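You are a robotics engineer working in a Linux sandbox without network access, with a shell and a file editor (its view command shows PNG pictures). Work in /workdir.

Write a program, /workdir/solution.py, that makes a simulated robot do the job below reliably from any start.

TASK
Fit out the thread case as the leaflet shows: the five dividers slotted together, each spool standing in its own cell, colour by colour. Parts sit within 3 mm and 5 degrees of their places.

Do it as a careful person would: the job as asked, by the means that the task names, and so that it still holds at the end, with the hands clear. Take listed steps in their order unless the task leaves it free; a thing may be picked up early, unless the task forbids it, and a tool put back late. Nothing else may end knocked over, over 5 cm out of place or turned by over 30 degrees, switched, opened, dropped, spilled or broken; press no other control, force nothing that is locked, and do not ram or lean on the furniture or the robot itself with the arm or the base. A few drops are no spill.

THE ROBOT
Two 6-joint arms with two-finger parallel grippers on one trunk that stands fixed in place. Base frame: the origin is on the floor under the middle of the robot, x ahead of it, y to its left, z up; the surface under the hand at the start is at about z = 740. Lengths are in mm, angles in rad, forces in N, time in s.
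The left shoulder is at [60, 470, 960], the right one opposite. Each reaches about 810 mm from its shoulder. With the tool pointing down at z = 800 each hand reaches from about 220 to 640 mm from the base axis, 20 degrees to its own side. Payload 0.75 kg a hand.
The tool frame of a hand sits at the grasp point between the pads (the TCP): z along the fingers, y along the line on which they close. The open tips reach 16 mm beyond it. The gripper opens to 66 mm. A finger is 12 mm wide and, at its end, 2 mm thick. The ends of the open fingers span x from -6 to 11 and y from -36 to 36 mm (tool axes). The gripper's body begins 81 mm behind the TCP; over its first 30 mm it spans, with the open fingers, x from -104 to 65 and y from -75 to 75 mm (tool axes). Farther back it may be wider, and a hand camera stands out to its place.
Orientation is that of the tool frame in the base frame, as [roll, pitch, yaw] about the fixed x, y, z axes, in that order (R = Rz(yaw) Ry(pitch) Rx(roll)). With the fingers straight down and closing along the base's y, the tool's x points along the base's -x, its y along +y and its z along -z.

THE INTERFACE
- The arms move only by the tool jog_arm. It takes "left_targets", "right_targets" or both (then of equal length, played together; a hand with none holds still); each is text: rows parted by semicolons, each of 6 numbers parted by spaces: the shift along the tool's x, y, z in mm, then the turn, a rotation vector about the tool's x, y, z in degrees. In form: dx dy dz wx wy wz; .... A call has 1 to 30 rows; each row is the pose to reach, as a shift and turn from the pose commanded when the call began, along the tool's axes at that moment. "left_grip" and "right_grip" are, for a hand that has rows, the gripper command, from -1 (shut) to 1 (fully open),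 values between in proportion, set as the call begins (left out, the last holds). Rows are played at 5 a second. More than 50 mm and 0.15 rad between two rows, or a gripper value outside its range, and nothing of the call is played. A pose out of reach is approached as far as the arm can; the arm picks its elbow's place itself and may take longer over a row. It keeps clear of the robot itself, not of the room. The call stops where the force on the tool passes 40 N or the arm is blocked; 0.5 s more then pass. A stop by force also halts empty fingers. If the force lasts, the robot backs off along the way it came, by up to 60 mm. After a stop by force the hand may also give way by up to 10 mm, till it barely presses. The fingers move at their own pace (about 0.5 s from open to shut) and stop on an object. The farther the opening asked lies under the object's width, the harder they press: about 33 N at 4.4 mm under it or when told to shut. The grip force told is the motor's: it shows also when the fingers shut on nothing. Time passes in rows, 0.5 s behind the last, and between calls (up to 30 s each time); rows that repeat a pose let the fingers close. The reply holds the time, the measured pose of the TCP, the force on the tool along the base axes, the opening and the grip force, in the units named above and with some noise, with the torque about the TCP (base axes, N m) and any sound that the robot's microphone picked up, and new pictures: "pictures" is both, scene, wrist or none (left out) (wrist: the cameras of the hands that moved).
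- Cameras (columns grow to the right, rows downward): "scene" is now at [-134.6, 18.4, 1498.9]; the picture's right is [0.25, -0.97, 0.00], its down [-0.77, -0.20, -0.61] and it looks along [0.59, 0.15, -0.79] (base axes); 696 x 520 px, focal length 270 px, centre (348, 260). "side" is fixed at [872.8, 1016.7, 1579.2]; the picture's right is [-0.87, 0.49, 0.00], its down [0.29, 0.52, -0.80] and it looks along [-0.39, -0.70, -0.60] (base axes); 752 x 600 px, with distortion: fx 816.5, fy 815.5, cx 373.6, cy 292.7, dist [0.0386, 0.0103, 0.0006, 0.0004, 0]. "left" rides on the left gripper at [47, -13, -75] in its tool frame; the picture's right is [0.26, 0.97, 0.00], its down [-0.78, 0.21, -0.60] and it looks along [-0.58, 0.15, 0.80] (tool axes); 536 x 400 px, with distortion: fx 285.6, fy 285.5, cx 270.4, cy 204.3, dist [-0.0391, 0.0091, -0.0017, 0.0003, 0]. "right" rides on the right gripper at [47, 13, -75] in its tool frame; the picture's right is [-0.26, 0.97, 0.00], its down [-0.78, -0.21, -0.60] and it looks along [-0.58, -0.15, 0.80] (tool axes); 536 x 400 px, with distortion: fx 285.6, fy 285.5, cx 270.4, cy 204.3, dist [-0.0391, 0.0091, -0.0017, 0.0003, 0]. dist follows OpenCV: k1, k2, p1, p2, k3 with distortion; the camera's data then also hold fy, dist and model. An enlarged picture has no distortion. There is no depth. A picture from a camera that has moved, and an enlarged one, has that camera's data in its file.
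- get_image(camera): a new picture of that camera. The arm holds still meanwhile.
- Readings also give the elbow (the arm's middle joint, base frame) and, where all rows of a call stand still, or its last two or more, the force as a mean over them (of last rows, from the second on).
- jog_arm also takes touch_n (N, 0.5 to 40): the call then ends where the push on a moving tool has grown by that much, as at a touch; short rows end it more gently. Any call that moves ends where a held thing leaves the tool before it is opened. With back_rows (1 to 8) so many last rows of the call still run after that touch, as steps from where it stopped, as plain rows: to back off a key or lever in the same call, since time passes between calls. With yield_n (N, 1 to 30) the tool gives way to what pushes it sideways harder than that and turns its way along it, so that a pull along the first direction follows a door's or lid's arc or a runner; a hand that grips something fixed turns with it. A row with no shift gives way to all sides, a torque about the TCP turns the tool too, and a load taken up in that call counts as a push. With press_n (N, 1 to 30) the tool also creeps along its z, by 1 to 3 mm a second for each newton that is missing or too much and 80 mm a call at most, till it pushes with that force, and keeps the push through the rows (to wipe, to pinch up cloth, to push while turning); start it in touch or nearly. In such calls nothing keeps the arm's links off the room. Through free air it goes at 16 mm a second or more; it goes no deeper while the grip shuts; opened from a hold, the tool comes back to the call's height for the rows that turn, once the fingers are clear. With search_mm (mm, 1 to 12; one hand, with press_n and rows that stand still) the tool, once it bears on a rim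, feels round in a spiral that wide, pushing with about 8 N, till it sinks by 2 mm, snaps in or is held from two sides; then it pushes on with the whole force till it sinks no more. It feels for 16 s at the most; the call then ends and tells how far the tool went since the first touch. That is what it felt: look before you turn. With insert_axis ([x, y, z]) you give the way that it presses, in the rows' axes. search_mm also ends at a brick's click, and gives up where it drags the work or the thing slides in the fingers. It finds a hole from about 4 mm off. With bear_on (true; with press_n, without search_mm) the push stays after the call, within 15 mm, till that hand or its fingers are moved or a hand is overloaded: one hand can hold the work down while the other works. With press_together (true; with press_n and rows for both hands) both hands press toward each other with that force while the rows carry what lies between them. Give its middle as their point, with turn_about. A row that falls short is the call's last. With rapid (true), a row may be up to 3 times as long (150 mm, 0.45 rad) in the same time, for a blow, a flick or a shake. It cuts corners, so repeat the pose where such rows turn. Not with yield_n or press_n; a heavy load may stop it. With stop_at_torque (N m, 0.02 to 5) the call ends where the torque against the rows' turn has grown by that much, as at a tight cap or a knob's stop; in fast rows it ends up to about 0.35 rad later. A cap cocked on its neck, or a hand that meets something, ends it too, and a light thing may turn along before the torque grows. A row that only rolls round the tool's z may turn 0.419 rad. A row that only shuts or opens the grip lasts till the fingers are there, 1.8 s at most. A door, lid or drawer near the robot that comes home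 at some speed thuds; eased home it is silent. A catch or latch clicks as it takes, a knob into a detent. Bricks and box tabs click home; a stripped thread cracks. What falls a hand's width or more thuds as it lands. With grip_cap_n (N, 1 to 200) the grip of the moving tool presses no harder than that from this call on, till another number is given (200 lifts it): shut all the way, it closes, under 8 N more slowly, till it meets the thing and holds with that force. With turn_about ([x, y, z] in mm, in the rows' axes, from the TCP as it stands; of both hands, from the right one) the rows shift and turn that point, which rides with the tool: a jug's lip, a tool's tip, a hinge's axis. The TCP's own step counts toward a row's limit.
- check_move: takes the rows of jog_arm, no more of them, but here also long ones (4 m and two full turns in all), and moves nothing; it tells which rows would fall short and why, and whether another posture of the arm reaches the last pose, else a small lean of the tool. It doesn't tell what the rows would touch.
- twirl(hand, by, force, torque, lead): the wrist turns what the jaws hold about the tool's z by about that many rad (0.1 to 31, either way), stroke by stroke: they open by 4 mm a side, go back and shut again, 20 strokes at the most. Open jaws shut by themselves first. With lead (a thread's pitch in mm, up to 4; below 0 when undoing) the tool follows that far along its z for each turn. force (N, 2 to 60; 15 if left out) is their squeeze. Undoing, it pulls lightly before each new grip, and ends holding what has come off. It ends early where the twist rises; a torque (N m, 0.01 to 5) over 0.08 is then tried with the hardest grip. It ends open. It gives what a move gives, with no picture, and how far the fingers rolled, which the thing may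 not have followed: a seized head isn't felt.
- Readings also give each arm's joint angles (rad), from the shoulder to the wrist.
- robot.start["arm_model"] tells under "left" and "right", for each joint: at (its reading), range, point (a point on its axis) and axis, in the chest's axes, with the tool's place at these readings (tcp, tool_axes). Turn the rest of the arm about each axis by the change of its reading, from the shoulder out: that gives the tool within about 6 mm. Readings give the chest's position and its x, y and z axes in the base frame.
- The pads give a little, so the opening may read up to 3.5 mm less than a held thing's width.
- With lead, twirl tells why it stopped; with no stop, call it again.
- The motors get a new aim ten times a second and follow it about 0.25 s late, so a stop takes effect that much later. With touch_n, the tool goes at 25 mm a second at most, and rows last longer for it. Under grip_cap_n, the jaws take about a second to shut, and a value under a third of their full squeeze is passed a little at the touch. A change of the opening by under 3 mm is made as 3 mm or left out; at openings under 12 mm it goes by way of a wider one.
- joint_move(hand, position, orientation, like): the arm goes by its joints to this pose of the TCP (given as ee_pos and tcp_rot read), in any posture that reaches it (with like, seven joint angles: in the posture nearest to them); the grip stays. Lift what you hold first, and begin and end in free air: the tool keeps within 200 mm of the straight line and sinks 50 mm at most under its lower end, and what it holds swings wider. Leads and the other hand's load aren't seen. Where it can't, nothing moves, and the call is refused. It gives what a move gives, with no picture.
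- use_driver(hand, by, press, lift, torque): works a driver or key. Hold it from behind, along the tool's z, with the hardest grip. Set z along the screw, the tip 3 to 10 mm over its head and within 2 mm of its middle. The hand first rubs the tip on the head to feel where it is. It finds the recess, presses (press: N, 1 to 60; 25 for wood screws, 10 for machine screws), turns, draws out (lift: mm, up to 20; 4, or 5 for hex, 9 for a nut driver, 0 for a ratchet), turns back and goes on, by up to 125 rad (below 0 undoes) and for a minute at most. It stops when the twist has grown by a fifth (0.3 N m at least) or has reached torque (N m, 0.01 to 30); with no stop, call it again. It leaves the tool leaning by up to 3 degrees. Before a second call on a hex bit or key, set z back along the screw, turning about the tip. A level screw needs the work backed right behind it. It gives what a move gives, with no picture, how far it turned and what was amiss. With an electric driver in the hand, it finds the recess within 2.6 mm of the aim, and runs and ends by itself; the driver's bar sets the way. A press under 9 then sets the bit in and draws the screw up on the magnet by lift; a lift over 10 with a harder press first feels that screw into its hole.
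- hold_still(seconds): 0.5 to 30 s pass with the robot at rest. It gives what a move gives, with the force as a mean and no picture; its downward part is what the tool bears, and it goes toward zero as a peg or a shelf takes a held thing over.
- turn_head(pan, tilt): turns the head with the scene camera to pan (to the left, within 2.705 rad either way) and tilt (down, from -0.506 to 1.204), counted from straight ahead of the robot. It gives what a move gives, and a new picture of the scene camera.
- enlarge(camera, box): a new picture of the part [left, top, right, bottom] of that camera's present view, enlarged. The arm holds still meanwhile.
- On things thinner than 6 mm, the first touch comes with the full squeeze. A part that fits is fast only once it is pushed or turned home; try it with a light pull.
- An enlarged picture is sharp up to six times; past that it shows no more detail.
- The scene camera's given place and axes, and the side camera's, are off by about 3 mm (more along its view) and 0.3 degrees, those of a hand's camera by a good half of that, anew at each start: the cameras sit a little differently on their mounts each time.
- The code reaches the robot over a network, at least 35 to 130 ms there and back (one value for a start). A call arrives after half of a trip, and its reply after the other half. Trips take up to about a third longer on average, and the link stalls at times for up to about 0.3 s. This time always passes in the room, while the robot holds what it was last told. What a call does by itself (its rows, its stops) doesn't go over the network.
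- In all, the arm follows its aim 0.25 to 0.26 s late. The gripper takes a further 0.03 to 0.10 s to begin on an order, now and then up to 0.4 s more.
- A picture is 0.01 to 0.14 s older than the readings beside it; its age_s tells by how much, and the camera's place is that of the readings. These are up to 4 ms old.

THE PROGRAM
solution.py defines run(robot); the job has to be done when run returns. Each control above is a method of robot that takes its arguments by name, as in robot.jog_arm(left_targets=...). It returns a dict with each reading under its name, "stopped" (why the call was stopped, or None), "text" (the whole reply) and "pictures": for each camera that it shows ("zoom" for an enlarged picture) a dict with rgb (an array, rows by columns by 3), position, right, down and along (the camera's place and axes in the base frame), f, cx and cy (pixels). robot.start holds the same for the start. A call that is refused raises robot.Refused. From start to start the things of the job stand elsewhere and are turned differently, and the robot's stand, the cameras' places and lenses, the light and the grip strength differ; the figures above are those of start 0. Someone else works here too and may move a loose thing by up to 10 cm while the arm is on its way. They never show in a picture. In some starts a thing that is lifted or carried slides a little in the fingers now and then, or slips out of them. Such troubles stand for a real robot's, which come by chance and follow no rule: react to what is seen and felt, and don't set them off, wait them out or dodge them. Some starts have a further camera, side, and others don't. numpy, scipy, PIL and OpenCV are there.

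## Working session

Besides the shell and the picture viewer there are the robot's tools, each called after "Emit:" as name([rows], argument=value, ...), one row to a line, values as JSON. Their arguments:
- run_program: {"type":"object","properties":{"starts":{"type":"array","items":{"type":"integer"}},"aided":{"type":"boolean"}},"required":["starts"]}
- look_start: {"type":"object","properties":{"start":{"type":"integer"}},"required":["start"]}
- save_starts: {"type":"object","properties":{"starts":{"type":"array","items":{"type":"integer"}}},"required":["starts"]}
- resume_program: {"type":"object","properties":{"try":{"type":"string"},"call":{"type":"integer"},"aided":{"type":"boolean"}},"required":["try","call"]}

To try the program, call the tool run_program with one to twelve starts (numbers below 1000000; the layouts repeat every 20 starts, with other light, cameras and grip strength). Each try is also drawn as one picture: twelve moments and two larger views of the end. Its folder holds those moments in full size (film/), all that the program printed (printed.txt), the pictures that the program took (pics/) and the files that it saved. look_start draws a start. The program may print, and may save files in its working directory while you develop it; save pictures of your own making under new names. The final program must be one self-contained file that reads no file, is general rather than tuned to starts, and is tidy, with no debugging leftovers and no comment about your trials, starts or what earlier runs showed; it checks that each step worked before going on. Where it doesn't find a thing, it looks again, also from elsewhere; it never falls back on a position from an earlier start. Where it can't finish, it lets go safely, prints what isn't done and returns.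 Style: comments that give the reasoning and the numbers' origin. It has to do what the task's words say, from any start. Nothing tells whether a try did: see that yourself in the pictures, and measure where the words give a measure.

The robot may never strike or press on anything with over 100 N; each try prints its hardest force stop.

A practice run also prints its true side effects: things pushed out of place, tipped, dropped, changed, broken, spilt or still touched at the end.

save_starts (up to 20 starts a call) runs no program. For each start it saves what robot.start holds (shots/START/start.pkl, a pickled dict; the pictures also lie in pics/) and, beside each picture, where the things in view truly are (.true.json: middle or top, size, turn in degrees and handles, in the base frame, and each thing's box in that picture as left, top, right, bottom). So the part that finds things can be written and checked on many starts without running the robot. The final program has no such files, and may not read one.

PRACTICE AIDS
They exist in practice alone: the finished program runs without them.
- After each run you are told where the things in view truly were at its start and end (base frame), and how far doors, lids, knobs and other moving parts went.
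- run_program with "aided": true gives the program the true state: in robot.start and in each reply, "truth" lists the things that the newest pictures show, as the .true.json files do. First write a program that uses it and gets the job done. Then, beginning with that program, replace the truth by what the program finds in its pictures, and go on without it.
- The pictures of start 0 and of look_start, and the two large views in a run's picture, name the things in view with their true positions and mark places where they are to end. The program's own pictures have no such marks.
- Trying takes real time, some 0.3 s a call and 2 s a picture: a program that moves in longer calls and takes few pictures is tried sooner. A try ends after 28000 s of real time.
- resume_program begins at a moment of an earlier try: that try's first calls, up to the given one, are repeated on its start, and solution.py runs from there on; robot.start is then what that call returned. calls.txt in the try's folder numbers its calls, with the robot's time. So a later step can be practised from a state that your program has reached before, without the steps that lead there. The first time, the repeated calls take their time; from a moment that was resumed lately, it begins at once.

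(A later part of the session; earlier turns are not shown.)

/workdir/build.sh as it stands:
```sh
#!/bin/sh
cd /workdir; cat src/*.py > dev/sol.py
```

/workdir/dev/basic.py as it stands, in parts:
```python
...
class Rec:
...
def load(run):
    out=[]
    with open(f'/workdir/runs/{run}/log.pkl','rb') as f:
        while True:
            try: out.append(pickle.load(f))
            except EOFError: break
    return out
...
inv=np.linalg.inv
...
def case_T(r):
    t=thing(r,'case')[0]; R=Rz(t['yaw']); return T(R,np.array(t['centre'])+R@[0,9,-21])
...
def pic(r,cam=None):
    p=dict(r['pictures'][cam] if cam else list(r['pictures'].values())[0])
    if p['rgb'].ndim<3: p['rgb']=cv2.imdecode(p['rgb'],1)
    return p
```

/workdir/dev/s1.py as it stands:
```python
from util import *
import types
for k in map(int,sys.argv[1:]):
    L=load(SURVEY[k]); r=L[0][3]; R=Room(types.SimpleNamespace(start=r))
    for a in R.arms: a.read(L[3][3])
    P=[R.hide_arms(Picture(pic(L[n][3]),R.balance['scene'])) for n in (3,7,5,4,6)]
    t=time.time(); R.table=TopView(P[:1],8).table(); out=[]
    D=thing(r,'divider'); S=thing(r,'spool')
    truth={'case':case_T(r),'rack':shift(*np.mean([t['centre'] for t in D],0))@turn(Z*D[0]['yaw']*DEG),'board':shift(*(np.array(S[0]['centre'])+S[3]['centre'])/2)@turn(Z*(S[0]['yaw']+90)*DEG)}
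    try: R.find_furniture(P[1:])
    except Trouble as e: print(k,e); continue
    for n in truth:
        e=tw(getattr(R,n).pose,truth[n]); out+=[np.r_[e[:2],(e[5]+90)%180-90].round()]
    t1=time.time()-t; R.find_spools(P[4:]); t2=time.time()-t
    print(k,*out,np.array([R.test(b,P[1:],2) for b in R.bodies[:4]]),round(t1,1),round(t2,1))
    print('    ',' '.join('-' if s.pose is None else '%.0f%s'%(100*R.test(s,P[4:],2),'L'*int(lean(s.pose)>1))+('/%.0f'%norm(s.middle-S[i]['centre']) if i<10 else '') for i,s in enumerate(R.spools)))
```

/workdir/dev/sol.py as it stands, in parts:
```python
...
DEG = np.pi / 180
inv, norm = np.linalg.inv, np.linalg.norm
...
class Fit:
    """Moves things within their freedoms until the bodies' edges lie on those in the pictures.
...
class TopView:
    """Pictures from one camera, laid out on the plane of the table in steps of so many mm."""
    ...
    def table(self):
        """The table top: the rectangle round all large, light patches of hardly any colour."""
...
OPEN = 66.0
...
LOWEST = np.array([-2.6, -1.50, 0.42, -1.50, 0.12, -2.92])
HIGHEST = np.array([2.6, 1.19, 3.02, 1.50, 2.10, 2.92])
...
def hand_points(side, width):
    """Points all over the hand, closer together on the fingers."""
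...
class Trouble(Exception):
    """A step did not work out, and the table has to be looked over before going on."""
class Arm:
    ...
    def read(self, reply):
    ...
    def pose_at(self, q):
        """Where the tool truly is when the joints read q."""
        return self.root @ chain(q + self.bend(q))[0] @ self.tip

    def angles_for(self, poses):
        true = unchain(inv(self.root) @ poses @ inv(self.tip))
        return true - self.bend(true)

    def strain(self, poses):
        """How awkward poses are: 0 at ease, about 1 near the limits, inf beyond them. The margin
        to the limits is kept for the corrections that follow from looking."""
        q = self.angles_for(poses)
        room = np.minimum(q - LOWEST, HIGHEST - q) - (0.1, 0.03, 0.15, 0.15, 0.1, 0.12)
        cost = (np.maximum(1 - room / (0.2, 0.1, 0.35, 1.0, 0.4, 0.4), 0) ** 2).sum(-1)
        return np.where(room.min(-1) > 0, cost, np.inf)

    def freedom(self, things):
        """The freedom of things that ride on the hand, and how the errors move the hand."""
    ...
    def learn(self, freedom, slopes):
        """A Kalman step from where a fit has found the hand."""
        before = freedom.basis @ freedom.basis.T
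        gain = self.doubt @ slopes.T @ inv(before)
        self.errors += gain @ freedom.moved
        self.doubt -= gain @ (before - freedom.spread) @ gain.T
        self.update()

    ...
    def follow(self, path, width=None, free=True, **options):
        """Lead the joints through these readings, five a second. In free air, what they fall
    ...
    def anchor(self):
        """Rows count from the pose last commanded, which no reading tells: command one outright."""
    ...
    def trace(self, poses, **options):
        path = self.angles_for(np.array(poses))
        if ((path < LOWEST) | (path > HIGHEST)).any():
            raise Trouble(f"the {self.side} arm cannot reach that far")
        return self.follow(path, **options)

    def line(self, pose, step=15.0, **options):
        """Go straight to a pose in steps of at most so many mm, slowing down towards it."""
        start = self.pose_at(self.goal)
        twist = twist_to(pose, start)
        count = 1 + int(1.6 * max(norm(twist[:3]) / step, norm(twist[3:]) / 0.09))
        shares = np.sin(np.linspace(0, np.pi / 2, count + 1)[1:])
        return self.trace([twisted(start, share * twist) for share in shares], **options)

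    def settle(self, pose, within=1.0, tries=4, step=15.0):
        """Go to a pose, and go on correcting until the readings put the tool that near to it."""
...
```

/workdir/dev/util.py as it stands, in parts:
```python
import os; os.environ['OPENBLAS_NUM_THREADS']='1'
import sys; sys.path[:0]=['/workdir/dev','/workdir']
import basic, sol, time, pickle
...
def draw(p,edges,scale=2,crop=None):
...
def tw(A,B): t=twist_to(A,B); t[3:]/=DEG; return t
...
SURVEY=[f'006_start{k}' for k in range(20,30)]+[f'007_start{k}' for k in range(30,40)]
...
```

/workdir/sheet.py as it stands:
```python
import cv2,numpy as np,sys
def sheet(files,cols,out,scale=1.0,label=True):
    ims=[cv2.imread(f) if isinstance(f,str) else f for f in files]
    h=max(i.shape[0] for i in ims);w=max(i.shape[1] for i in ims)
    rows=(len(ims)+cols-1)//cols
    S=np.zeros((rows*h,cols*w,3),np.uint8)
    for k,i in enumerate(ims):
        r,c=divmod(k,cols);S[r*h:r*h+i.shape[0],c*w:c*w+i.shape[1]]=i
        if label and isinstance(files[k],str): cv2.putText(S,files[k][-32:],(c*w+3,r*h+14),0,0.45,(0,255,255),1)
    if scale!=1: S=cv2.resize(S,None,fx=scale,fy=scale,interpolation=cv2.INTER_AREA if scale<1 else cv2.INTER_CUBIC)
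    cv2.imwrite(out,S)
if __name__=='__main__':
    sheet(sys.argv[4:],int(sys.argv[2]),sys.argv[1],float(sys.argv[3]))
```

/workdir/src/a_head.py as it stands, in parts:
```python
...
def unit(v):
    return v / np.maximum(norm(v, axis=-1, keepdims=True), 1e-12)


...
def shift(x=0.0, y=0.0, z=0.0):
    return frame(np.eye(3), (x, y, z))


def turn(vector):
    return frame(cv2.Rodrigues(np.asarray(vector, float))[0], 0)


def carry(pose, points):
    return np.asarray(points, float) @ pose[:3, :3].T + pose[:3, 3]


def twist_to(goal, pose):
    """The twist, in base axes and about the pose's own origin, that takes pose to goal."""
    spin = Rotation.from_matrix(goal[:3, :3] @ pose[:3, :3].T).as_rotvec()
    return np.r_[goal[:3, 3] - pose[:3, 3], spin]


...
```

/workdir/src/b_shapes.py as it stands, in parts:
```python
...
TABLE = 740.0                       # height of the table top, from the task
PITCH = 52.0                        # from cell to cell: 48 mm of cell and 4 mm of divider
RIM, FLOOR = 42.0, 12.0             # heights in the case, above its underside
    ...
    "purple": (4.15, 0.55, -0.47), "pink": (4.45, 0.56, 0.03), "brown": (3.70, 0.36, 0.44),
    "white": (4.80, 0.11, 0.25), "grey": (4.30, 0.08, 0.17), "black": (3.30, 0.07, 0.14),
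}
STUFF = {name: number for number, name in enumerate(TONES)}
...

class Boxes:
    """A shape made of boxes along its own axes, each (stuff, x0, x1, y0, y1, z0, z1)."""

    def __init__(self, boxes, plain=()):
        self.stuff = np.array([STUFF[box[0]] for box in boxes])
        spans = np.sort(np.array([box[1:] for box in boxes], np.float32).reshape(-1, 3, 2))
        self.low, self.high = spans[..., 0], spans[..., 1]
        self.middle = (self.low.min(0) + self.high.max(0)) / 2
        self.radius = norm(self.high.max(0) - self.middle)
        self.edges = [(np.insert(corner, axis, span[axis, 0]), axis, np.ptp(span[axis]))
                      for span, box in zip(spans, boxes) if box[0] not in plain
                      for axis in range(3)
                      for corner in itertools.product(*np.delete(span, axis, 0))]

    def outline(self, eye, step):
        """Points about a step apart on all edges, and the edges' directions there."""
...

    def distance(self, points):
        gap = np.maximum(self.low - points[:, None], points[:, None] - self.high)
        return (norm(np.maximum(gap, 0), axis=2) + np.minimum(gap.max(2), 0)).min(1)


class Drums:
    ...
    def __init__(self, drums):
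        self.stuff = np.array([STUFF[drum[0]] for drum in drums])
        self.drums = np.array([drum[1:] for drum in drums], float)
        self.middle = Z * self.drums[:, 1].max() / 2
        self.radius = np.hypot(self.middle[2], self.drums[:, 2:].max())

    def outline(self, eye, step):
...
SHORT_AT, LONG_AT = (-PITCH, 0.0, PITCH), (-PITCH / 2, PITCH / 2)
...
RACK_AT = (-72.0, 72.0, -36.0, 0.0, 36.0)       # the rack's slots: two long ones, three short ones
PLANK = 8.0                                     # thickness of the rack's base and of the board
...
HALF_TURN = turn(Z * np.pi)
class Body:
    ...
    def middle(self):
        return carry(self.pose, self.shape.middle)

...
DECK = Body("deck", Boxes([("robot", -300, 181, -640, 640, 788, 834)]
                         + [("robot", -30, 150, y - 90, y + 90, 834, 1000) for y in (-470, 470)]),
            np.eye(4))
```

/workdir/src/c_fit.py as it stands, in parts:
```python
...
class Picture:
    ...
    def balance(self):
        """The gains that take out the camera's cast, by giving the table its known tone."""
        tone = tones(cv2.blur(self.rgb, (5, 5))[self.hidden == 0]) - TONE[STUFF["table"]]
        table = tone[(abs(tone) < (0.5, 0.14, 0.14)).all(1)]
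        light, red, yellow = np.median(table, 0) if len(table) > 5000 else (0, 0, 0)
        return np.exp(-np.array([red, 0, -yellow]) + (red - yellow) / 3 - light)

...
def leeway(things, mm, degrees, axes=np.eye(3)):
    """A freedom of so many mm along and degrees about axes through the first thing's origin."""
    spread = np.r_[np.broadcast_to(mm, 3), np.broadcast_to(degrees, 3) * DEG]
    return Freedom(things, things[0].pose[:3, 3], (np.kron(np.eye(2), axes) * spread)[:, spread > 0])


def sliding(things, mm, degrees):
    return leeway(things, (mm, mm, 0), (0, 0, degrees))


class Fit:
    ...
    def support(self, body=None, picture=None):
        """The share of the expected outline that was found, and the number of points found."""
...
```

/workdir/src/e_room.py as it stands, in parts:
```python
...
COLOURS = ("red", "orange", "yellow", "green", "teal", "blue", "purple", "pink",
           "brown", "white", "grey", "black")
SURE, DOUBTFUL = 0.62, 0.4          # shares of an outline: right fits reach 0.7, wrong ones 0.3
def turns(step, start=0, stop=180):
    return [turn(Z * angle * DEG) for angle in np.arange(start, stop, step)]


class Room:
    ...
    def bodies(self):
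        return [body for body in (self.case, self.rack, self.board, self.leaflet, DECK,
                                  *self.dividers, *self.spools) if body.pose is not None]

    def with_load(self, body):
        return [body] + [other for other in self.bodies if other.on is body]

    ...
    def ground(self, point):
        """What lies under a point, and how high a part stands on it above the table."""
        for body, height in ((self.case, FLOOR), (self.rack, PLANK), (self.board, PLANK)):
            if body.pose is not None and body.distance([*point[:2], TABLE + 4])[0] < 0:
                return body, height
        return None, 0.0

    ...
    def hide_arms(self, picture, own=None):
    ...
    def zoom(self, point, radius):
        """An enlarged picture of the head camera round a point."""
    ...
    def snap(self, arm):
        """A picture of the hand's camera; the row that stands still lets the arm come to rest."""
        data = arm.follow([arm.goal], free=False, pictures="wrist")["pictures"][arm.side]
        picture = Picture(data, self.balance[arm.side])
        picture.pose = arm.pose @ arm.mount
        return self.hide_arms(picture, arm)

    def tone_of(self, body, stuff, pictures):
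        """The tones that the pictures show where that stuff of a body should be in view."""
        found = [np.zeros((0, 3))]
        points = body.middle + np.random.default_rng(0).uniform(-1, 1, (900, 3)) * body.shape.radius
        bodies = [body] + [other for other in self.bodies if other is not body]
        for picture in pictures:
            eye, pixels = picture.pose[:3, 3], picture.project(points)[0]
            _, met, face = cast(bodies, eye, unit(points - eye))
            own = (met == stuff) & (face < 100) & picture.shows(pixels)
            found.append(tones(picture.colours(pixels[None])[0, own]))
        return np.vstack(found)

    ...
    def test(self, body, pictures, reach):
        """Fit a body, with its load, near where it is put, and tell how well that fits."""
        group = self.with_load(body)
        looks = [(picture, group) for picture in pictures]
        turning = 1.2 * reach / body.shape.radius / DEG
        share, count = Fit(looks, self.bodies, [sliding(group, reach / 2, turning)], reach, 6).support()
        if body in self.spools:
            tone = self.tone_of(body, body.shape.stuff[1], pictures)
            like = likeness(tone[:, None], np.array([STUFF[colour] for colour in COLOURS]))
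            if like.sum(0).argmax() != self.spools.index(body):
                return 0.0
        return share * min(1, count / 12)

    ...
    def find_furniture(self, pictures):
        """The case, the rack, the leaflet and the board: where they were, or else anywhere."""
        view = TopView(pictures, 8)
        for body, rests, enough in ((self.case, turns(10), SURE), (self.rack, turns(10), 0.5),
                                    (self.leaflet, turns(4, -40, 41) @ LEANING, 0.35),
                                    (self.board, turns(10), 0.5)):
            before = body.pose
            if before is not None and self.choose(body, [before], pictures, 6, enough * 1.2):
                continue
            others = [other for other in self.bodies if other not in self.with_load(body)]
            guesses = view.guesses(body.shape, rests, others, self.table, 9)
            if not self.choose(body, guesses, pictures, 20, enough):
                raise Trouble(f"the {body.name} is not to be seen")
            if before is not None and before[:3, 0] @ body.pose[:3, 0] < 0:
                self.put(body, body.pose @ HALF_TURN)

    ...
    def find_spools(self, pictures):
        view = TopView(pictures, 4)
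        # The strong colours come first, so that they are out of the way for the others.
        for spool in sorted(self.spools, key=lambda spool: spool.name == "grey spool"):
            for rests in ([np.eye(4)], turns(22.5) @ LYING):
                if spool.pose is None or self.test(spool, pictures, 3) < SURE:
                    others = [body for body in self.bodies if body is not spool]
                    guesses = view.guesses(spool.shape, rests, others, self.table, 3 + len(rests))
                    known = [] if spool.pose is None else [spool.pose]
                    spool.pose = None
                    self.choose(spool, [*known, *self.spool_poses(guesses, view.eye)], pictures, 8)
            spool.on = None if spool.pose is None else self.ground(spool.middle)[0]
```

```bash
cd /workdir && cat >> dev/util.py <<'E'
import types
def full(r): return {**r,'pictures':{c:pic(r,c) for c in r.get('pictures',{})}}
E
cd dev; sed -i 's/SimpleNamespace(start=r)/SimpleNamespace(start=full(r))/' s1.py; cp s1.py t_find.py; python s1.py 0 1 2 3 4 5 6 7 8 9 > /tmp/a.txt 2>&1 & python s1.py 10 11 12 13 14 15 16 17 18 19 > /tmp/b.txt 2>&1; wait; cat /tmp/a.txt /tmp/b.txt
```

```text
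0 [4. 1. 1.] [4. 3. 0.] [4. 1. 0.] [0.83 0.59 0.92 0.75] 4.3 6.2
     92/6 86/5 91/6 88/5 87/6 45L/18 89/6 90/6 90/5 81/6 90 91
1 [ 5.  1. -1.] [ 7.  2. -0.] [ 4.  2. -0.] [0.83 0.45 0.91 0.62] 4.1 5.8
     89/6 86/4 88/6 87/5 78/7 92/5 95/5 82/6 - 76/6 90 89
2 [ 2. -1. -1.] [ 7.  1. -1.] [-1. -1. -0.] [0.82 0.56 0.93 0.63] 3.7 5.0
     90/3 87/3 91/3 88/2 88/4 88/2 89/2 89/3 85/2 83/3 87 85
3 [ 3. -1. -0.] [ 4. -1. -0.] [ 2. -3. -0.] [0.73 0.63 0.92 0.72] 3.5 5.0
     84/5 88/4 88/6 86/4 86/6 81L/2 92/4 90/6 87/4 81/5 90 90
4 [ 3. -3.  1.] [ 3. -3.  0.] [ 4. -5. -0.] [0.76 0.59 0.91 0.71] 4.1 5.5
     89/9 81/8 88/8 89/8 85/10 88/6 88/8 88/9 88/7 79/7 90 88
5 [ 6.  0. -1.] [ 7.  2. -0.] [ 4. -1. -0.] [0.65 0.37 0.95 0.73] 4.6 6.0
     86/6 89/4 93/7 88/5 72/9 90/4 86/5 91/7 88/5 87/6 89 87
6 [-4.  3.  0.] [-5.  3. -0.] [-3.  1.  0.] [0.87 0.56 0.94 0.63] 4.2 5.6
     90/2 88/2 88/3 90/2 85/2 88/2 87/1 95/2 92/2 79/2 89 85
7 [-3. -2.  0.] [-3. -2.  0.] [-2. -2. -0.] [0.75 0.69 0.86 0.49] 3.4 6.0
     91/4 - 86/3 90/3 87/4 87/3 87/4 84/3 87/3 69/3 - 83
8 [ 5. -1.  0.] [ 4. -2. -0.] [ 7. -3.  0.] [0.78 0.6  0.91 0.73] 4.2 5.9
     86/10 88L/9 91/9 90/9 73/11 86/8 88/10 89/10 90/9 80/9 88 87
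9 [ 3. -2. -0.] [ 4. -3.  0.] [ 3. -2. -0.] [0.83 0.61 0.88 0.63] 3.4 5.4
     88/5 88/4 91L/5 82/4 86/5 90/4 87/4 91/5 86/4 73/5 82 84L
10 [ 3.  0. -0.] [2. 0. 0.] [ 3. -0. -0.] [0.79 0.51 0.9  0.62] 4.1 6.0
     91/5 90/4 92/5 89/5 89L/5 85L/4 89/5 88/5 88/5 83/5 82 88
11 [-6. -1. -1.] [-3. -2. -1.] [-21.  -4. -38.] [0.79 0.53 0.92 0.61] 3.7 4.9
     81/7 87/7 87/6 87/7 80/8 90/6 90/7 93/7 90/6 79/7 86 89
12 [  1. -12.  -1.] [  4. -13.   0.] [  1. -14.  -0.] [0.82 0.62 0.93 0.56] 3.4 4.7
     85/15 89/13 88/15 83/14 72/17 85/13 90/14 90/15 85/14 77/15 83 88
13 [-3.  2.  0.] [-2. -0.  0.] [-5.  3. -0.] [0.7  0.49 0.9  0.52] 4.3 6.3
     90/4 - 94L/5 86/3 84/4 92/3 89/4 92/4 86/3 79/3 88 90
14 [ 5.  6. -0.] [5. 7. 0.] [5. 6. 0.] [0.81 0.49 0.91 0.78] 4.1 5.7
     89/8 88/7 90/9 89/8 76/10 90/8 87/8 88/9 89/8 68/8 89 88L
15 [-4. -2. -0.] [-3. -5.  0.] [-4. -1.  0.] [0.55 0.54 0.87 0.46] 5.0 7.1
     86/2 30L/12 95/3 88/2 84/2 85/2 90/1 91/3 90/2 85/2 92 81
16 [ 1.  1. -0.] [ 1. -0. -0.] [-1.  3.  0.] [0.57 0.59 0.89 0.47] 4.6 6.0
     93/2 87/3 82/2 91/3 78/3 83/3 87/3 88/3 87/2 76/2 86 89L
17 [-3. -4. -0.] [-3. -5.  0.] [-4. -5.  0.] [0.82 0.62 0.9  0.48] 3.4 5.2
     83/5 85/5 88/5 83/6 88/5 84/4 84/6 92/5 86/5 77/155 - 88
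18 [-9. -8. -1.] [ -8. -10.  -1.] [-9. -6. -0.] [0.52 0.46 0.83 0.62] 5.0 6.7
     85/9 88/7 93L/10 81/8 84/12 88/8 81/8 83/9 86/8 74/9 89 87
19 [ 6. -2. -1.] [ 9. -2. -0.] [ 3. -1. -0.] [0.74 0.62 0.9  0.62] 2.6 3.9
     86/5 84/5 91/6 89/5 82/5 87/6 89/5 89/5 85/6 79/6 83 90
```

```bash
cd /workdir && python - <<'E'
s=open('src/e_room.py').read()
s=s.replace("self.table, 3 + len(rests))","self.table, 9)")
s+='''    def level_camera(self, pictures):
        """The parts' known sizes tell the head camera's true height and tilt."""
        parts = [body for body in self.bodies if body not in (DECK, self.leaflet)]
        freedoms = [leeway([self.scene, *pictures], (0, 0, 6), (0.7, 0.7, 0))]
        freedoms += [sliding([body], 15, 1) for body in parts]
        for _ in range(2):
            Fit([(picture, parts) for picture in pictures], self.bodies, freedoms, 3)

    def find_knob(self, pictures):
        """The case looks the same both ways round but for its knob, which is far yellower than
        anything it may be seen against."""
        yellow = []
        for _ in range(2):
            tone = self.tone_of(self.case, STUFF["brass"], pictures)
            yellow.append((tone[:, 2] > 0.75).sum() / (len(tone) + 10))
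            self.case.pose = self.case.pose @ HALF_TURN
        if yellow[1] > yellow[0]:
            self.case.pose = self.case.pose @ HALF_TURN
        return yellow

'''
s=s.replace('''        found = [np.zeros((0, 3))]
        points = body.middle + np.random.default_rng(0).uniform(-1, 1, (900, 3)) * body.shape.radius
''','''        found, points = [np.zeros((0, 3))], carry(body.pose, body.shape.inside(stuff))
''')
s=s.replace("\n\n\n    def level_camera","\n\n    def level_camera")
open('src/e_room.py','w').write(s)
s=open('src/b_shapes.py').read()
s=s.replace('''    def distance(self, points):
        gap =''','''    def inside(self, stuff):
        boxes = np.resize(np.flatnonzero(self.stuff == stuff), len(SCATTER))
        return self.low[boxes] + SCATTER * (self.high - self.low)[boxes]

    def distance(self, points):
        gap =''')
s=s.replace('''    def distance(self, points):
        z0,''','''    def inside(self, stuff):
        drums = self.drums[self.stuff == stuff]
        size = drums[:, 2:].max() * np.sqrt(2)
        return (SCATTER - (0.5, 0.5, 0)) * (size, size, np.ptp(drums[:, :2])) + Z * drums[0, 0]

    def distance(self, points):
        z0,''')
s=s.replace('''class Boxes:''','''SCATTER = np.random.default_rng(0).uniform(size=(400, 3))       # for sampling a volume


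class Boxes:''').replace("\n\n\nSCATTER","\nSCATTER")
open('src/b_shapes.py','w').write(s)
E
./build.sh; cat > dev/s1.py <<'E'
from util import *
for k in map(int,sys.argv[1:]):
    L=load(SURVEY[k]); r=L[0][3]; R=Room(types.SimpleNamespace(start=full(r)))
    for a in R.arms: a.read(L[3][3])
    P=[R.hide_arms(Picture(pic(L[n][3]),R.balance['scene'])) for n in (3,7,5,4,6)]; R.scene=P[0]
    t=time.time(); R.table=TopView(P[:1],8).table(); out=[]
    R.find_furniture(P[1:]); R.find_spools(P[4:])
    for d,y in zip(R.dividers,RACK_AT): d.pose=R.rack.pose@shift(0,y,23); d.on=R.rack
    P0=R.scene.pose; R.level_camera(P[2:])
    y=R.find_knob(P[3:4]); e=tw(R.case.pose,case_T(r))
    print(k,tw(R.scene.pose,P0)[2:5],e[[0,1,5]].round(1),np.sort(y),np.array([R.test(b,P[2:],2) for b in R.bodies[:3]]),[s.name for s in R.spools if s.pose is None],*[np.percentile(R.tone_of(s,s.shape.stuff[1],P[4:])[:,0],[50,85]) for s in R.spools[9:] if s.pose is not None])
E
cd dev; python s1.py 0 1 2 3 4 5 6 7 8 9 > /tmp/a.txt 2>&1 & python s1.py 10 11 12 13 14 15 16 17 18 19 > /tmp/b.txt 2>&1; wait; cat /tmp/a.txt /tmp/b.txt
```

```text
0 [ 0.59 -0.2   0.15] [ 1.3 -1.3  0.7] [0.  0.7] [0.81 0.84 0.94] [] [4.77 4.98] [4.35 4.51] [3.4  3.57]
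1 [ 6.96 -0.23  0.55] [-0.5 -1.5 -0.6] [0.   0.62] [0.84 0.82 0.91] [] [4.8 5. ] [4.35 4.57] [3.41 3.65]
2 [-4.58 -0.35 -0.11] [ 0.5 -5.6 -0.8] [0.   0.63] [0.8  0.85 0.94] [] [4.91 5.15] [4.54 4.73] [3.55 3.77]
3 [ 1.93 -0.04  0.26] [-1.1 -1.8 -0.4] [0.04 0.66] [0.7  0.87 0.92] [] [4.84 5.04] [4.43 4.6 ] [3.4  3.64]
4 [ 1.59 -0.02  0.32] [-2.9 -3.7  0.6] [0.  0.9] [0.81 0.86 0.9 ] [] [4.82 5.03] [4.4  4.57] [3.4  3.59]
5 [-4.42 -0.21  0.11] [-0.2 -2.2 -0.5] [0.01 0.63] [0.82 0.81 0.95] [] [4.76 4.98] [4.33 4.54] [3.42 3.63]
6 [-0.94 -0.2  -0.08] [-3.4 -0.1  0. ] [0.   0.69] [0.84 0.84 0.94] [] [4.99 5.19] [4.44 4.62] [3.56 3.76]
7 [-2.84  0.04 -0.24] [-0.4 -1.1  0. ] [0.   0.81] [0.75 0.8  0.87] ['orange spool', 'grey spool'] [4.96 5.16] [3.56 3.8 ]
8 [1.53 0.25 0.1 ] [ 4.2  1.9 -0.1] [0.01 0.55] [0.79 0.83 0.92] [] [4.92 5.15] [4.4  4.61] [3.5  3.71]
9 [ 5.92 -0.08  0.4 ] [-0.6 -3.6 -0.3] [0.   0.59] [0.85 0.85 0.89] [] [4.69 4.92] [4.2  4.38] [3.11 3.42]
10 [ 0.19  0.02 -0.07] [ 4.8  0.5 -0.3] [0.   0.59] [0.81 0.84 0.9 ] [] [4.98 5.17] [4.55 4.7 ] [3.53 3.77]
11 [ 0.1  -0.18 -0.13] [-3.3 -3.8 -0.7] [0.   0.57] [0.83 0.86 0.93] [] [4.78 5.  ] [4.21 4.43] [3.32 3.6 ]
12 [1.37 0.22 0.11] [ 0.3 -9.5 -0.8] [0.12 0.63] [0.81 0.87 0.93] [] [4.72 5.  ] [4.35 4.56] [3.38 3.61]
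13 [ 3.78 -0.2  -0.  ] [-0.2 -1.2  0.1] [0.   0.65] [0.84 0.83 0.9 ] ['orange spool'] [4.91 5.1 ] [4.31 4.54] [3.48 3.68]
14 [ 0.72 -0.11  0.23] [ 0.1  5.1 -0.3] [0.   0.59] [0.8  0.85 0.92] [] [4.71 4.92] [4.16 4.36] [3.17 3.45]
15 [ 3.45  0.07 -0.14] [ 2.  -2.1 -0.2] [0.   0.59] [0.77 0.86 0.9 ] [] [4.88 5.13] [4.48 4.66] [3.35 3.66]
16 [ 7.41 -0.2   0.18] [ 3. -2.  0.] [0.   0.76] [0.75 0.84 0.9 ] [] [4.8 5. ] [4.32 4.5 ] [3.3 3.6]
17 [ 3.3  -0.01  0.12] [-2.8 -4.  -0. ] [0.   0.72] [0.79 0.84 0.91] ['grey spool'] [4.46 4.63] [3.54 3.79]
18 [ 5.94  0.18 -0.19] [ 1.1 -4.9 -0.6] [0.   0.82] [0.84 0.87 0.89] [] [4.69 4.96] [4.23 4.38] [3.37 3.61]
19 [ 8.33 -0.14  0.43] [ 3.9 -3.4 -0.5] [0.   0.78] [0.93 0.87 0.92] [] [4.87 5.09] [4.42 4.58] [3.57 3.72]
```

```bash
cd /workdir
python - <<'E'
s=open('src/b_shapes.py').read()
s=s.replace('"white": (4.80, 0.11, 0.25), "grey": (4.30, 0.08, 0.17), "black": (3.30,','"white": (4.87, 0.10, 0.24), "grey": (4.38, 0.08, 0.18), "black": (3.40,')
s=s.replace('''        self.middle = (self.low.min(0) + self.high.max(0)) / 2
        self.radius = norm(self.high.max(0) - self.middle)
''','''        self.half = (self.high.max(0) - self.low.min(0)) / 2
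        self.middle, self.radius = self.low.min(0) + self.half, norm(self.half)
''')
s=s.replace('''        self.middle = Z * self.drums[:, 1].max() / 2
        self.radius = np.hypot(self.middle[2], self.drums[:, 2:].max())
''','''        self.half = np.array([self.drums[:, 2:].max()] * 2 + [self.drums[:, 1].max() / 2])
        self.middle, self.radius = Z * self.half, norm(self.half[1:])
''')
open('src/b_shapes.py','w').write(s)
s=open('src/e_room.py').read()
s=s.replace('''            if like.sum(0).argmax() != self.spools.index(body):
                return 0.0
''','''            names = {body.name, self.spools[like.sum(0).argmax()].name}
            if len(names) > 1 and names != {"white spool", "grey spool"}:
                return 0.0
''')
s=s.replace('''        for spool in sorted(self.spools, key=lambda spool: spool.name == "grey spool"):''','''        white, grey = (self.spools[COLOURS.index(colour)] for colour in ("white", "grey"))
        for spool in sorted(self.spools, key=lambda spool: spool in (white, grey)):''')
s=s.replace('''            spool.on = None if spool.pose is None else self.ground(spool.middle)[0]
''','''        # White and grey differ in brightness alone; the brightest parts read 5.0 and 4.55.
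        light = [self.tone_of(spool, spool.shape.stuff[1], pictures)[:, 0]
                 if spool.pose is not None else () for spool in (white, grey)]
        light = [np.percentile(part, 85) if len(part) > 50 else 4.8 for part in light]
        if light[1] > light[0] + 0.05:
            white.pose, grey.pose = grey.pose, white.pose
        for spool in self.spools:
            spool.on = None if spool.pose is None else self.ground(spool.middle)[0]
''')
s=s.replace('''        if yellow[1] > yellow[0]:
            self.case.pose = self.case.pose @ HALF_TURN
        return yellow
''','''        if yellow[1] > yellow[0]:
            self.case.pose = self.case.pose @ HALF_TURN

    def find_dividers(self, pictures):
        for divider, y in zip(self.dividers, RACK_AT):
            if divider.pose is None:
                divider.pose, divider.on = self.rack.pose @ shift(0, y, PLANK + 15), self.rack

    def survey(self):
        """Find everything with the head camera; the arms have to be out of the way."""
        first = self.table is None
        if first:
            data = self.robot.turn_head(pan=0.0, tilt=0.9)["pictures"]["scene"]
            self.scene = self.hide_arms(Picture(data, self.balance["scene"]))
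            self.table = TopView([self.scene], 8).table()
        pictures = [self.zoom((430, y, TABLE), 340) for y in (380, -380, 0)]
        self.find_furniture(pictures)
        self.find_dividers(pictures)
        self.find_spools(pictures)
        if first:
            self.level_camera(pictures)
            self.find_knob([self.zoom(self.case.middle, 190)])

    def look(self, arm, *wanted):
        """Measure the hand, its load and the things round it, by its camera and the head's."""
        wrist = self.snap(arm)
        head = self.zoom(wanted[0].middle, 180)
        parts = [body for body in self.bodies if body not in (DECK, self.leaflet)]
        before = [body.pose for body in parts]
        hand, slopes = arm.freedom([wrist, arm.held] if arm.held else [wrist])
        freedoms = [hand]
        for body in parts:
            if body is arm.held:        # the pads fix it crosswise, but it can slide between them
                freedoms.append(leeway([body], (2, 0.7, 2), (0.7, 2, 0.4), arm.pose[:3, :3]))
            elif body in self.dividers:
                freedoms.append(leeway([body], (1, 0.4, 0.4), (1, 0.2, 0.2), body.pose[:3, :3]))
            else:
                freedoms.append(sliding(self.with_load(body), 1.2, 80 / body.shape.radius))
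        reach = 4 + 1.5 * norm(hand.basis * np.c_[[1, 1, 1, 100, 100, 100]])
        fit = Fit([(wrist, parts), (head, parts)], self.bodies, freedoms, reach, int(reach / 3))
        LOG("look", arm, fit, wrist, head, hand, reach, wanted)
        missed = [body.name for body in wanted if fit.support(body)[0] < DOUBTFUL]
        if missed or fit.support(picture=wrist)[0] < DOUBTFUL:
            for body, pose in zip(parts, before):
                body.pose = pose
            raise Trouble(f"the {(*missed, arm.side + ' hand')[0]} is not where it was expected")
        if arm.held:
            arm.hold = arm.mount @ inv(wrist.pose) @ arm.held.pose
        arm.learn(hand, slopes)

''')
open('src/e_room.py','w').write(s)
E
cat > src/f_moves.py <<'E'
# ---------------------------------------------------------------------------------------------
# Moving about: choosing among poses of the hand, and getting there without touching anything.
# ---------------------------------------------------------------------------------------------

DOWN = turn(X * np.pi)              # fingers down, camera towards +x


def tilted(degrees):
    """A hand that points down and leans over to its camera's side."""
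    return turn(Y * degrees * DEG) @ DOWN


def raised(poses, height):
    return shift(z=height) @ poses


class Mover(Room):
    def clearance(self, arm, pose, width, ignore=(), load=None, limit=25.0):
        """The least distance, up to a limit, from the hand at a pose to anything else. load gives
        points in the tool frame that count as part of the hand."""
        points = hand_points(arm.side, round(width))
        points = carry(pose, points if load is None else np.vstack([points, load]))
        gap = min(limit, 2 * (points[:, 2].min() - TABLE) + 4)      # the table is known best
        for body in self.bodies:
            if body not in ignore and body is not arm.held:
                # The deck goes with the shoulder, wherever the cameras have found that to be.
                place = shift(*(arm.root - arm.shoulder)[:3, 3]) if body is DECK else body.pose
                local = (points - place[:3, 3]) @ place[:3, :3]
                local = local[(abs(local - body.shape.middle) < body.shape.half + gap).all(1)]
                if len(local):
                    gap = min(gap, body.shape.distance(local).min() - 6 * (body is self.leaflet))
        return gap

    def best(self, arm, poses, width, lift, ignore=(), extra=0.0, below=np.inf):
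        """The cost and number of the best of some poses, each to be come at from lift mm above."""
        poses = np.array(poses)
        costs = np.maximum(arm.strain(poses), arm.strain(raised(poses, lift))) + extra
        costs[poses[:, 2, 2] > -0.5] = np.inf
        best = (below, None)
        for number in np.argsort(costs):
            if costs[number] >= best[0]:
                break
            gap = min(self.clearance(arm, raised(poses[number], height), width, ignore, limit=12)
                      for height in (0, lift / 2, lift))
            if gap > 2 and costs[number] + 12 / gap - 1 < best[0]:
                best = (costs[number] + 12 / gap - 1, number)
        return best if best[1] is not None else (np.inf, None)

    def route(self, arm, goal, width):
        """Joint angles that lead to goal: straight, or else with the hand drawn up and back."""
        def aside(q, up, back):
            return arm.angles_for(shift(-back * np.cos(q[0]), -back * np.sin(q[0]), up) @ arm.pose_at(q))

        def room(q):
            return self.clearance(arm, arm.pose_at(q), width, load=load)

        load = carry(arm.hold, arm.held.shape.outline(Z, 9)[0]) if arm.held else None
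        needed, best = min(20, room(arm.goal) - 2, room(goal) - 2), (-np.inf, None)
        for up, back in ((0, 0), (25, 10), (60, 30), (60, -40), (100, 90), (150, 60), (150, -60)):
            stops = np.array([arm.goal, aside(arm.goal, up, back), aside(goal, up, back), goal])
            stops[1:3] = np.clip(stops[1:3], LOWEST, HIGHEST)
            fine = np.vstack([np.linspace(a, b, 20) for a, b in zip(stops, stops[1:])])
            poses = [arm.pose_at(q) for q in fine]
            # A row may be 50 mm and 0.15 rad; the allowance for friction needs some of that.
            steps = [twist_to(b, a) for a, b in zip(poses, poses[1:])]
            way = np.cumsum([0] + [max(norm(s[:3]) / 30, norm(s[3:]) / 0.1) + 1e-6 for s in steps])
            count = int(way[-1]) + 4
            pace = np.minimum(np.minimum(np.arange(count) + 1, count - np.arange(count)), 4)
            path = np.stack([np.interp(np.cumsum(pace) / pace.sum() * way[-1], way, joint)
                             for joint in fine.T], 1)
            best = max(best, (min(map(room, path)), path), key=lambda option: option[0])
            if best[0] >= needed:
                break
        if best[0] < min(needed, 4):
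            raise Trouble(f"the {arm.side} arm has no clear way")
        return best[1]

    def travel(self, arm, goal, width=None):
        if not arm.anchored:
            arm.anchor()
        if norm(goal - arm.goal) > 0.01:
            arm.follow(self.route(arm, goal, max(arm.width, width or 0)), width)

    def park(self, arm):
        self.travel(arm, arm.rest, None if arm.held else OPEN)

    def go(self, arm, pose, width=None):
        self.park(self.right if arm is self.left else self.left)
        self.travel(arm, arm.angles_for(pose), width)

    def view(self, arm, point, distance, aside=0.0):
        """Bring the open hand's camera to bear on a point, rolled about so far from straight."""
        sight = shift(*-carry(arm.mount, unit(np.array([0, -0.3, 1])) * distance))
        leans = (-15, 0, 15, 30)
        poses = np.array([shift(*point) @ yaw @ tilted(t) @ sight
                          for t in leans for yaw in turns(15, stop=360)])
        extra = abs(arm.angles_for(poses)[:, 5] - aside) + np.repeat(leans, 24) / 30
        _, number = self.best(arm, poses, OPEN, -25, extra=extra)
        if number is None:
            raise Trouble(f"the {arm.side} hand's camera cannot get a view")
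        self.go(arm, poses[number], OPEN)

    def take(self, arm, body, pose, width, thickness, lift):
        """Close the fingers, coming from above, on a body that is so thick between them."""
        grasp = inv(body.pose) @ pose
        self.go(arm, raised(pose, lift), width)
        self.look(arm, body)
        arm.settle(raised(body.pose @ grasp, 35), 2.5)
        self.look(arm, body)
        arm.settle(body.pose @ grasp, 1.5)
        self.look(arm, body)
        arm.follow([arm.goal] * 3, width=0, free=False)
        if abs(arm.width + 1.5 - thickness) > 2.4:          # the pads give by up to 3.5 mm
            raise Trouble(f"the fingers closed to {arm.width:.1f} mm on the {body.name}")

    def pick(self, arm, body, pose, width, thickness, lift):
        self.take(arm, body, pose, width, thickness, lift)
        arm.held, body.on, arm.hold = body, arm, inv(arm.pose) @ body.pose
        arm.line(raised(arm.pose_at(arm.goal), lift))
        self.look(arm, body)

    def let_go(self, arm, width):
        if arm.held:
            arm.held.on, arm.held = self.ground(arm.held.middle)[0], None
        arm.follow([arm.goal] * 2, width=width, free=False)


E
cat > src/g_job.py <<'E'
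# ---------------------------------------------------------------------------------------------
# The job.
# ---------------------------------------------------------------------------------------------

# Where the parts belong, in the case's frame and in the leaflet's order.
SLOTS = ([shift(0, y, RIM - 15) for y in LONG_AT]
         + [shift(x, 0, RIM - 15) @ turn(Z * np.pi / 2) for x in SHORT_AT])
CELLS = [shift(PITCH * (k % 4 - 1.5), PITCH * (1 - k // 4), FLOOR) for k in range(12)]
THREAD = 33.6                       # a spool's diameter


def slanted(slot, half, forward, height, slant, aside=(0, 0)):
    """A divider over its slot, placed by the lower corner of its leading (+x) end: that is moved
    forward, and up to a height over the rim; slant is how much higher the other corner is, and
    aside moves each of the two sideways."""
    return (slot @ shift(half + forward, aside[0], 15 + height)
            @ turn(np.array([0, slant, aside[0] - aside[1]]) / (2 * half)) @ shift(-half, 0, 15))


class Job(Mover):
    def divider_grasps(self, long):
        """Tool poses in a divider's frame, tips 20 mm under its upper edge, and their costs."""
        options = list(itertools.product((-26, 26, 70) if long else (0, 52), (0, 12, 22, 30, 36)))
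        return (np.array([shift(along, 0, 11) @ tilted(tilt) for along, tilt in options]),
                np.array([(along / 50) ** 2 + (tilt / 28) ** 2 for along, tilt in options]))

    def plan_divider(self, arm, divider, slot):
        half, best = divider.shape.half[0], (np.inf,)
        for grasp, extra in zip(*self.divider_grasps(half > 100)):
            picks = np.array([divider.pose, divider.pose @ HALF_TURN]) @ grasp
            slots = self.case.pose @ np.array([slot, slot @ HALF_TURN])
            starts = np.array([slanted(s, half, -10, 12, 22) @ grasp for s in slots])
            pick_cost, pick = self.best(arm, picks, 20, 50, [divider])
            put_cost, put = self.best(arm, slots @ grasp, 12, 35, [divider], arm.strain(starts))
            if extra + pick_cost + put_cost < best[0]:
                best = (extra + pick_cost + put_cost, picks[pick], inv(self.case.pose) @ slots[put])
        return best

    def slot_in(self, arm, slot):
        divider = arm.held
        half = divider.shape.half[0]

        def tool(*place, **aside):
            return slanted(self.case.pose @ slot, half, *place, **aside) @ inv(arm.hold)

        def corners():
            """The two lower corners: forward of, beside and above their places at the rim."""
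            ends = np.array([(half, 0, -15), (-half, 0, -15)])
            return carry(inv(self.case.pose @ slot) @ divider.pose, ends) - ends - 30 * Z

        self.go(arm, tool(-10, 22, 22))
        self.look(arm, self.case, divider); LOG("c", "hover", corners(), arm)
        arm.settle(tool(-10, 5, 22), 1.5)
        self.look(arm, self.case, divider); LOG("c", "over", corners(), arm)
        arm.settle(tool(-9, -7, 22), 1.0)
        self.look(arm, self.case, divider); LOG("c", "in", corners(), arm)
        sway = np.sin(np.arange(1, 19) * np.pi / 3)
        ramp = np.linspace(0, 1, len(sway))
        for width in (1.5, 2.5, 3.5):
            start = corners()[0, 0]
            arm.trace([tool(start + (3 - start) * min(1, 1.5 * r), -7, 22, aside=(s, s)) for r, s in zip(ramp, sway * width)], free=False)
            self.look(arm, self.case, divider); LOG("c", "push", corners(), arm)
            if corners()[0, 0] > -2:
                break
        for width in (1.5, 2.5, 3.5):
            start = corners()[1, 2] + 7
            arm.trace([tool(3, -7, start + (-2 - start) * min(1, 1.3 * r ** 0.6), aside=(0, s)) for r, s in zip(ramp, sway * width)], free=False)
            self.look(arm, self.case, divider); LOG("c", "lower", corners(), arm)
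            if corners()[1, 2] < -3:
                break
        arm.trace([tool(0, -9 - 19 * r, 0, aside=(s, s)) for r, s in zip(ramp, sway)], free=False)
        self.look(arm, self.case, divider); LOG("c", "down", corners(), arm)
        self.let_go(arm, 12)
        divider.pose = self.case.pose @ slot
        arm.line(raised(arm.pose, 45))
        self.look(arm, self.case, divider); LOG("c", "end", corners(), arm)

    def spool_tools(self, pose, angle):
        return pose @ turns(15, stop=360) @ shift(z=46) @ tilted(angle)

    def plan_spool(self, arm, spool, goal):
        best = (np.inf,)
        for angle in (0, 10, 20, 28, 35):
            picks = self.spool_tools(spool.pose, angle)
            pick_cost, pick = self.best(arm, picks, 52, 70, [spool])
            put_cost, _ = self.best(arm, self.spool_tools(goal, angle), 42, 72, [spool])
            if (cost := pick_cost + put_cost + (angle / 25) ** 2) < best[0]:
                best = (cost, picks[pick])
        return best

    def stand(self, arm, cell):
        spool = arm.held
        places = cell @ turns(10, stop=360)
        _, number = self.best(arm, self.case.pose @ places @ inv(arm.hold), 42, 72)

        def tool(height):
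            return raised(self.case.pose @ places[number] @ inv(arm.hold), height)

        def off():
            return twist_to(spool.pose, self.case.pose @ places[number]) / (1, 1, 1, DEG, DEG, DEG)

        self.go(arm, tool(72))
        self.look(arm, self.case, spool); LOG("c", "hover", off(), arm)
        arm.settle(tool(40), 2.5)
        arm.settle(tool(7), 2)
        self.look(arm, self.case, spool); LOG("c", "low", off(), arm)
        arm.settle(tool(4), 0.8); LOG("c", "settled", off(), arm)
        arm.line(tool(-1.5), 3, free=False)
        self.look(arm, self.case, spool); LOG("c", "touch", off(), arm)
        self.let_go(arm, 42)
        spool.pose = shift(*off()[:2]) @ self.case.pose @ places[number]
        arm.line(raised(arm.pose, 50))
        self.look(arm, self.case, spool); LOG("c", "end", off(), arm)


E
cat > dev/harness.py <<'E'
from util import *
from basic import Rec
import traceback
class H:
    def __init__(s,robot):
        s.r=Rec(robot); s.f=open('trace.txt','w'); sol.LOG=s.log; s.t0=time.time(); os.makedirs('looks',exist_ok=True)
    def p(s,*a): print('[%d t=%.0f]'%(s.r.n,getattr(s.r,'last',{}).get('t',0) if s.r.n else 0),*a,file=s.f,flush=True)
    def log(s,kind,*a):
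        if kind=='look':
            arm,fit,w,h,hand,reach,wanted=a
            sp=lambda *k:'%.2f/%d'%fit.support(*k)
            s.p('  look',arm.side[0],'reach %.0f'%reach,'w',sp(None,w),'h',sp(None,h),*[b.name+' '+sp(b,w)+' '+sp(b,h) for b in wanted],'moved',(hand.moved/[1,1,1,DEG,DEG,DEG]).round(1))
            A,B=draw(w,fit.edges,1.3),draw(h,fit.edges,1); n=min(len(A),len(B))
            cv2.imwrite('looks/%04d.jpg'%s.r.n,np.hstack([A[:n],B[:n]]))
        elif kind=='c':
            arm=a[2]; s.p(a[0],np.round(a[1],1).ravel(),'dq',((arm.q-arm.goal)*1000).round(),'w %.1f'%arm.width,'hold',arm.hold[:3,3].round(1),(Rotation.from_matrix(arm.hold[:3,:3]).as_euler('zyx')/DEG).round(1))
        else: s.p(kind,*a)
E
cat > solution.py <<'E'
import sys; sys.path.insert(0,'/workdir/dev')
from harness import *
def run(robot):
    h=H(robot); J=Job(h.r)
    try:
        for a in J.arms: J.park(a)
        J.survey(); h.p('surveyed',time.process_time())
        a=J.left
        for b,s in ((J.case,.6),(J.rack,-.6)): J.view(a,b.middle,260,s); J.look(a,b)
        for d,slot in zip(J.dividers,SLOTS):
            plan=J.plan_divider(a,d,slot); h.p('plan',plan[0])
            if len(plan)<2: continue
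            J.pick(a,d,plan[1],20,4,50); J.slot_in(a,plan[2])
        a=J.right
        for b,s in ((J.case,.6),(J.board,-.6)): J.view(a,b.middle,280,s); J.look(a,b)
        for sp,cell in list(zip(J.spools,CELLS))[:4]:
            plan=J.plan_spool(a,sp,J.case.pose@cell); h.p('plan',plan[0])
            if len(plan)<2: continue
            J.pick(a,sp,plan[1],52,THREAD,70); J.stand(a,cell)
        J.park(a)
    except Exception as e: h.p(traceback.format_exc()); print(repr(e))
    h.p('cpu',time.process_time(),'real',time.time()-h.t0)
E
./build.sh
```

```text
(no output)
```

Emit:
run_program(starts=[1,19], aided=true)

```text
start 1: the program ran to its end; ended at 238 s after 170 calls; force stops 0; side effects: case short2 is still touched; picture: runs/009_start1/film.png
truly, at the start (base frame, mm): thread case middle [373.0, 58.0, 761.0], turned -18.0 degrees; long divider middle [466.0, 481.0, 763.0], turned -22.0 degrees; long divider middle [412.0, 348.0, 763.0], turned -22.0 degrees; short divider middle [453.0, 448.0, 763.0], turned -22.0 degrees; short divider middle [439.0, 415.0, 763.0], turned -22.0 degrees; short divider middle [426.0, 381.0, 763.0], turned -22.0 degrees; cotton spool middle [434.0, -200.0, 778.0], turned -90.0 degrees; cotton spool middle [298.0, -268.0, 778.0], turned -90.0 degrees; cotton spool middle [536.0, -136.0, 778.0], turned -115.0 degrees; cotton spool middle [366.0, -200.0, 778.0], turned -90.0 degrees; cotton spool middle [592.0, -270.0, 770.0], turned -63.0 degrees; cotton spool middle [298.0, -132.0, 778.0], turned -90.0 degrees; cotton spool middle [366.0, -268.0, 778.0], turned -90.0 degrees; cotton spool middle [502.0, -200.0, 778.0], turned -90.0 degrees; cotton spool middle [366.0, -132.0, 778.0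], turned -90.0 degrees; cotton spool middle [434.0, -132.0, 778.0], turned -90.0 degrees
truly, at the end (base frame, mm): thread case middle [372.0, 59.0, 761.0], turned -19.0 degrees; long divider middle [367.0, 43.0, 767.0], turned -19.0 degrees; long divider middle [384.0, 92.0, 767.0], turned -19.0 degrees; short divider middle [326.0, 85.0, 767.0], turned -109.0 degrees; short divider middle [376.0, 67.0, 770.0], turned -109.0 degrees; short divider middle [425.0, 379.0, 763.0], turned -22.0 degrees; cotton spool middle [434.0, -200.0, 778.0], turned -90.0 degrees; cotton spool middle [298.0, -268.0, 778.0], turned -90.0 degrees; cotton spool middle [536.0, -136.0, 778.0], turned -115.0 degrees; cotton spool middle [366.0, -200.0, 778.0], turned -90.0 degrees; cotton spool middle [592.0, -270.0, 770.0], turned -63.0 degrees; cotton spool middle [298.0, -132.0, 778.0], turned -90.0 degrees; cotton spool middle [366.0, -268.0, 778.0], turned -90.0 degrees; cotton spool middle [502.0, -200.0, 778.0], turned -90.0 degrees; cotton spool middle [366.0, -132.0, 778.0], turned -90.0 degrees; cotton spool middle [434.0, -132.0, 778.0], turned -90.0 degrees
Trouble('the left hand is not where it was expected')

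start 19: the program ran to its end; ended at 95 s after 64 calls; force stops 0; side effects: case long1 is still touched; picture: runs/009_start19/film.png
truly, at the start (base frame, mm): thread case middle [363.0, 41.0, 761.0], turned 138.0 degrees; long divider middle [408.0, 433.0, 763.0], turned -7.0 degrees; long divider middle [390.0, 290.0, 763.0], turned -7.0 degrees; short divider middle [404.0, 398.0, 763.0], turned -7.0 degrees; short divider middle [399.0, 362.0, 763.0], turned -7.0 degrees; short divider middle [395.0, 326.0, 763.0], turned -7.0 degrees; cotton spool middle [384.0, -250.0, 778.0], turned -90.0 degrees; cotton spool middle [248.0, -318.0, 778.0], turned -90.0 degrees; cotton spool middle [455.0, -158.0, 778.0], turned 77.0 degrees; cotton spool middle [316.0, -250.0, 778.0], turned -90.0 degrees; cotton spool middle [567.0, -301.0, 770.0], turned 121.0 degrees; cotton spool middle [227.0, -176.0, 778.0], turned -169.0 degrees; cotton spool middle [316.0, -318.0, 778.0], turned -90.0 degrees; cotton spool middle [452.0, -250.0, 778.0], turned -90.0 degrees; cotton spool middle [316.0, -182.0, 778.0], turned -90.0 degrees; cotton spool middle [384.0, -182.0, 778.0], turned -90.0 degrees
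truly, at the end (base frame, mm): thread case middle [362.0, 42.0, 761.0], turned 138.0 degrees; long divider middle [374.0, 55.0, 786.0], turned -42.0 degrees; long divider middle [390.0, 291.0, 763.0], turned -7.0 degrees; short divider middle [404.0, 398.0, 763.0], turned -7.0 degrees; short divider middle [399.0, 362.0, 763.0], turned -7.0 degrees; short divider middle [395.0, 326.0, 763.0], turned -7.0 degrees; cotton spool middle [384.0, -250.0, 778.0], turned -90.0 degrees; cotton spool middle [248.0, -318.0, 778.0], turned -90.0 degrees; cotton spool middle [455.0, -158.0, 778.0], turned 77.0 degrees; cotton spool middle [316.0, -250.0, 778.0], turned -90.0 degrees; cotton spool middle [567.0, -301.0, 770.0], turned 121.0 degrees; cotton spool middle [227.0, -176.0, 778.0], turned -169.0 degrees; cotton spool middle [316.0, -318.0, 778.0], turned -90.0 degrees; cotton spool middle [452.0, -250.0, 778.0], turned -90.0 degrees; cotton spool middle [316.0, -182.0, 778.0], turned -90.0 degrees; cotton spool middle [384.0, -182.0, 778.0], turned -90.0 degrees
Trouble('the left arm cannot reach that far')
```

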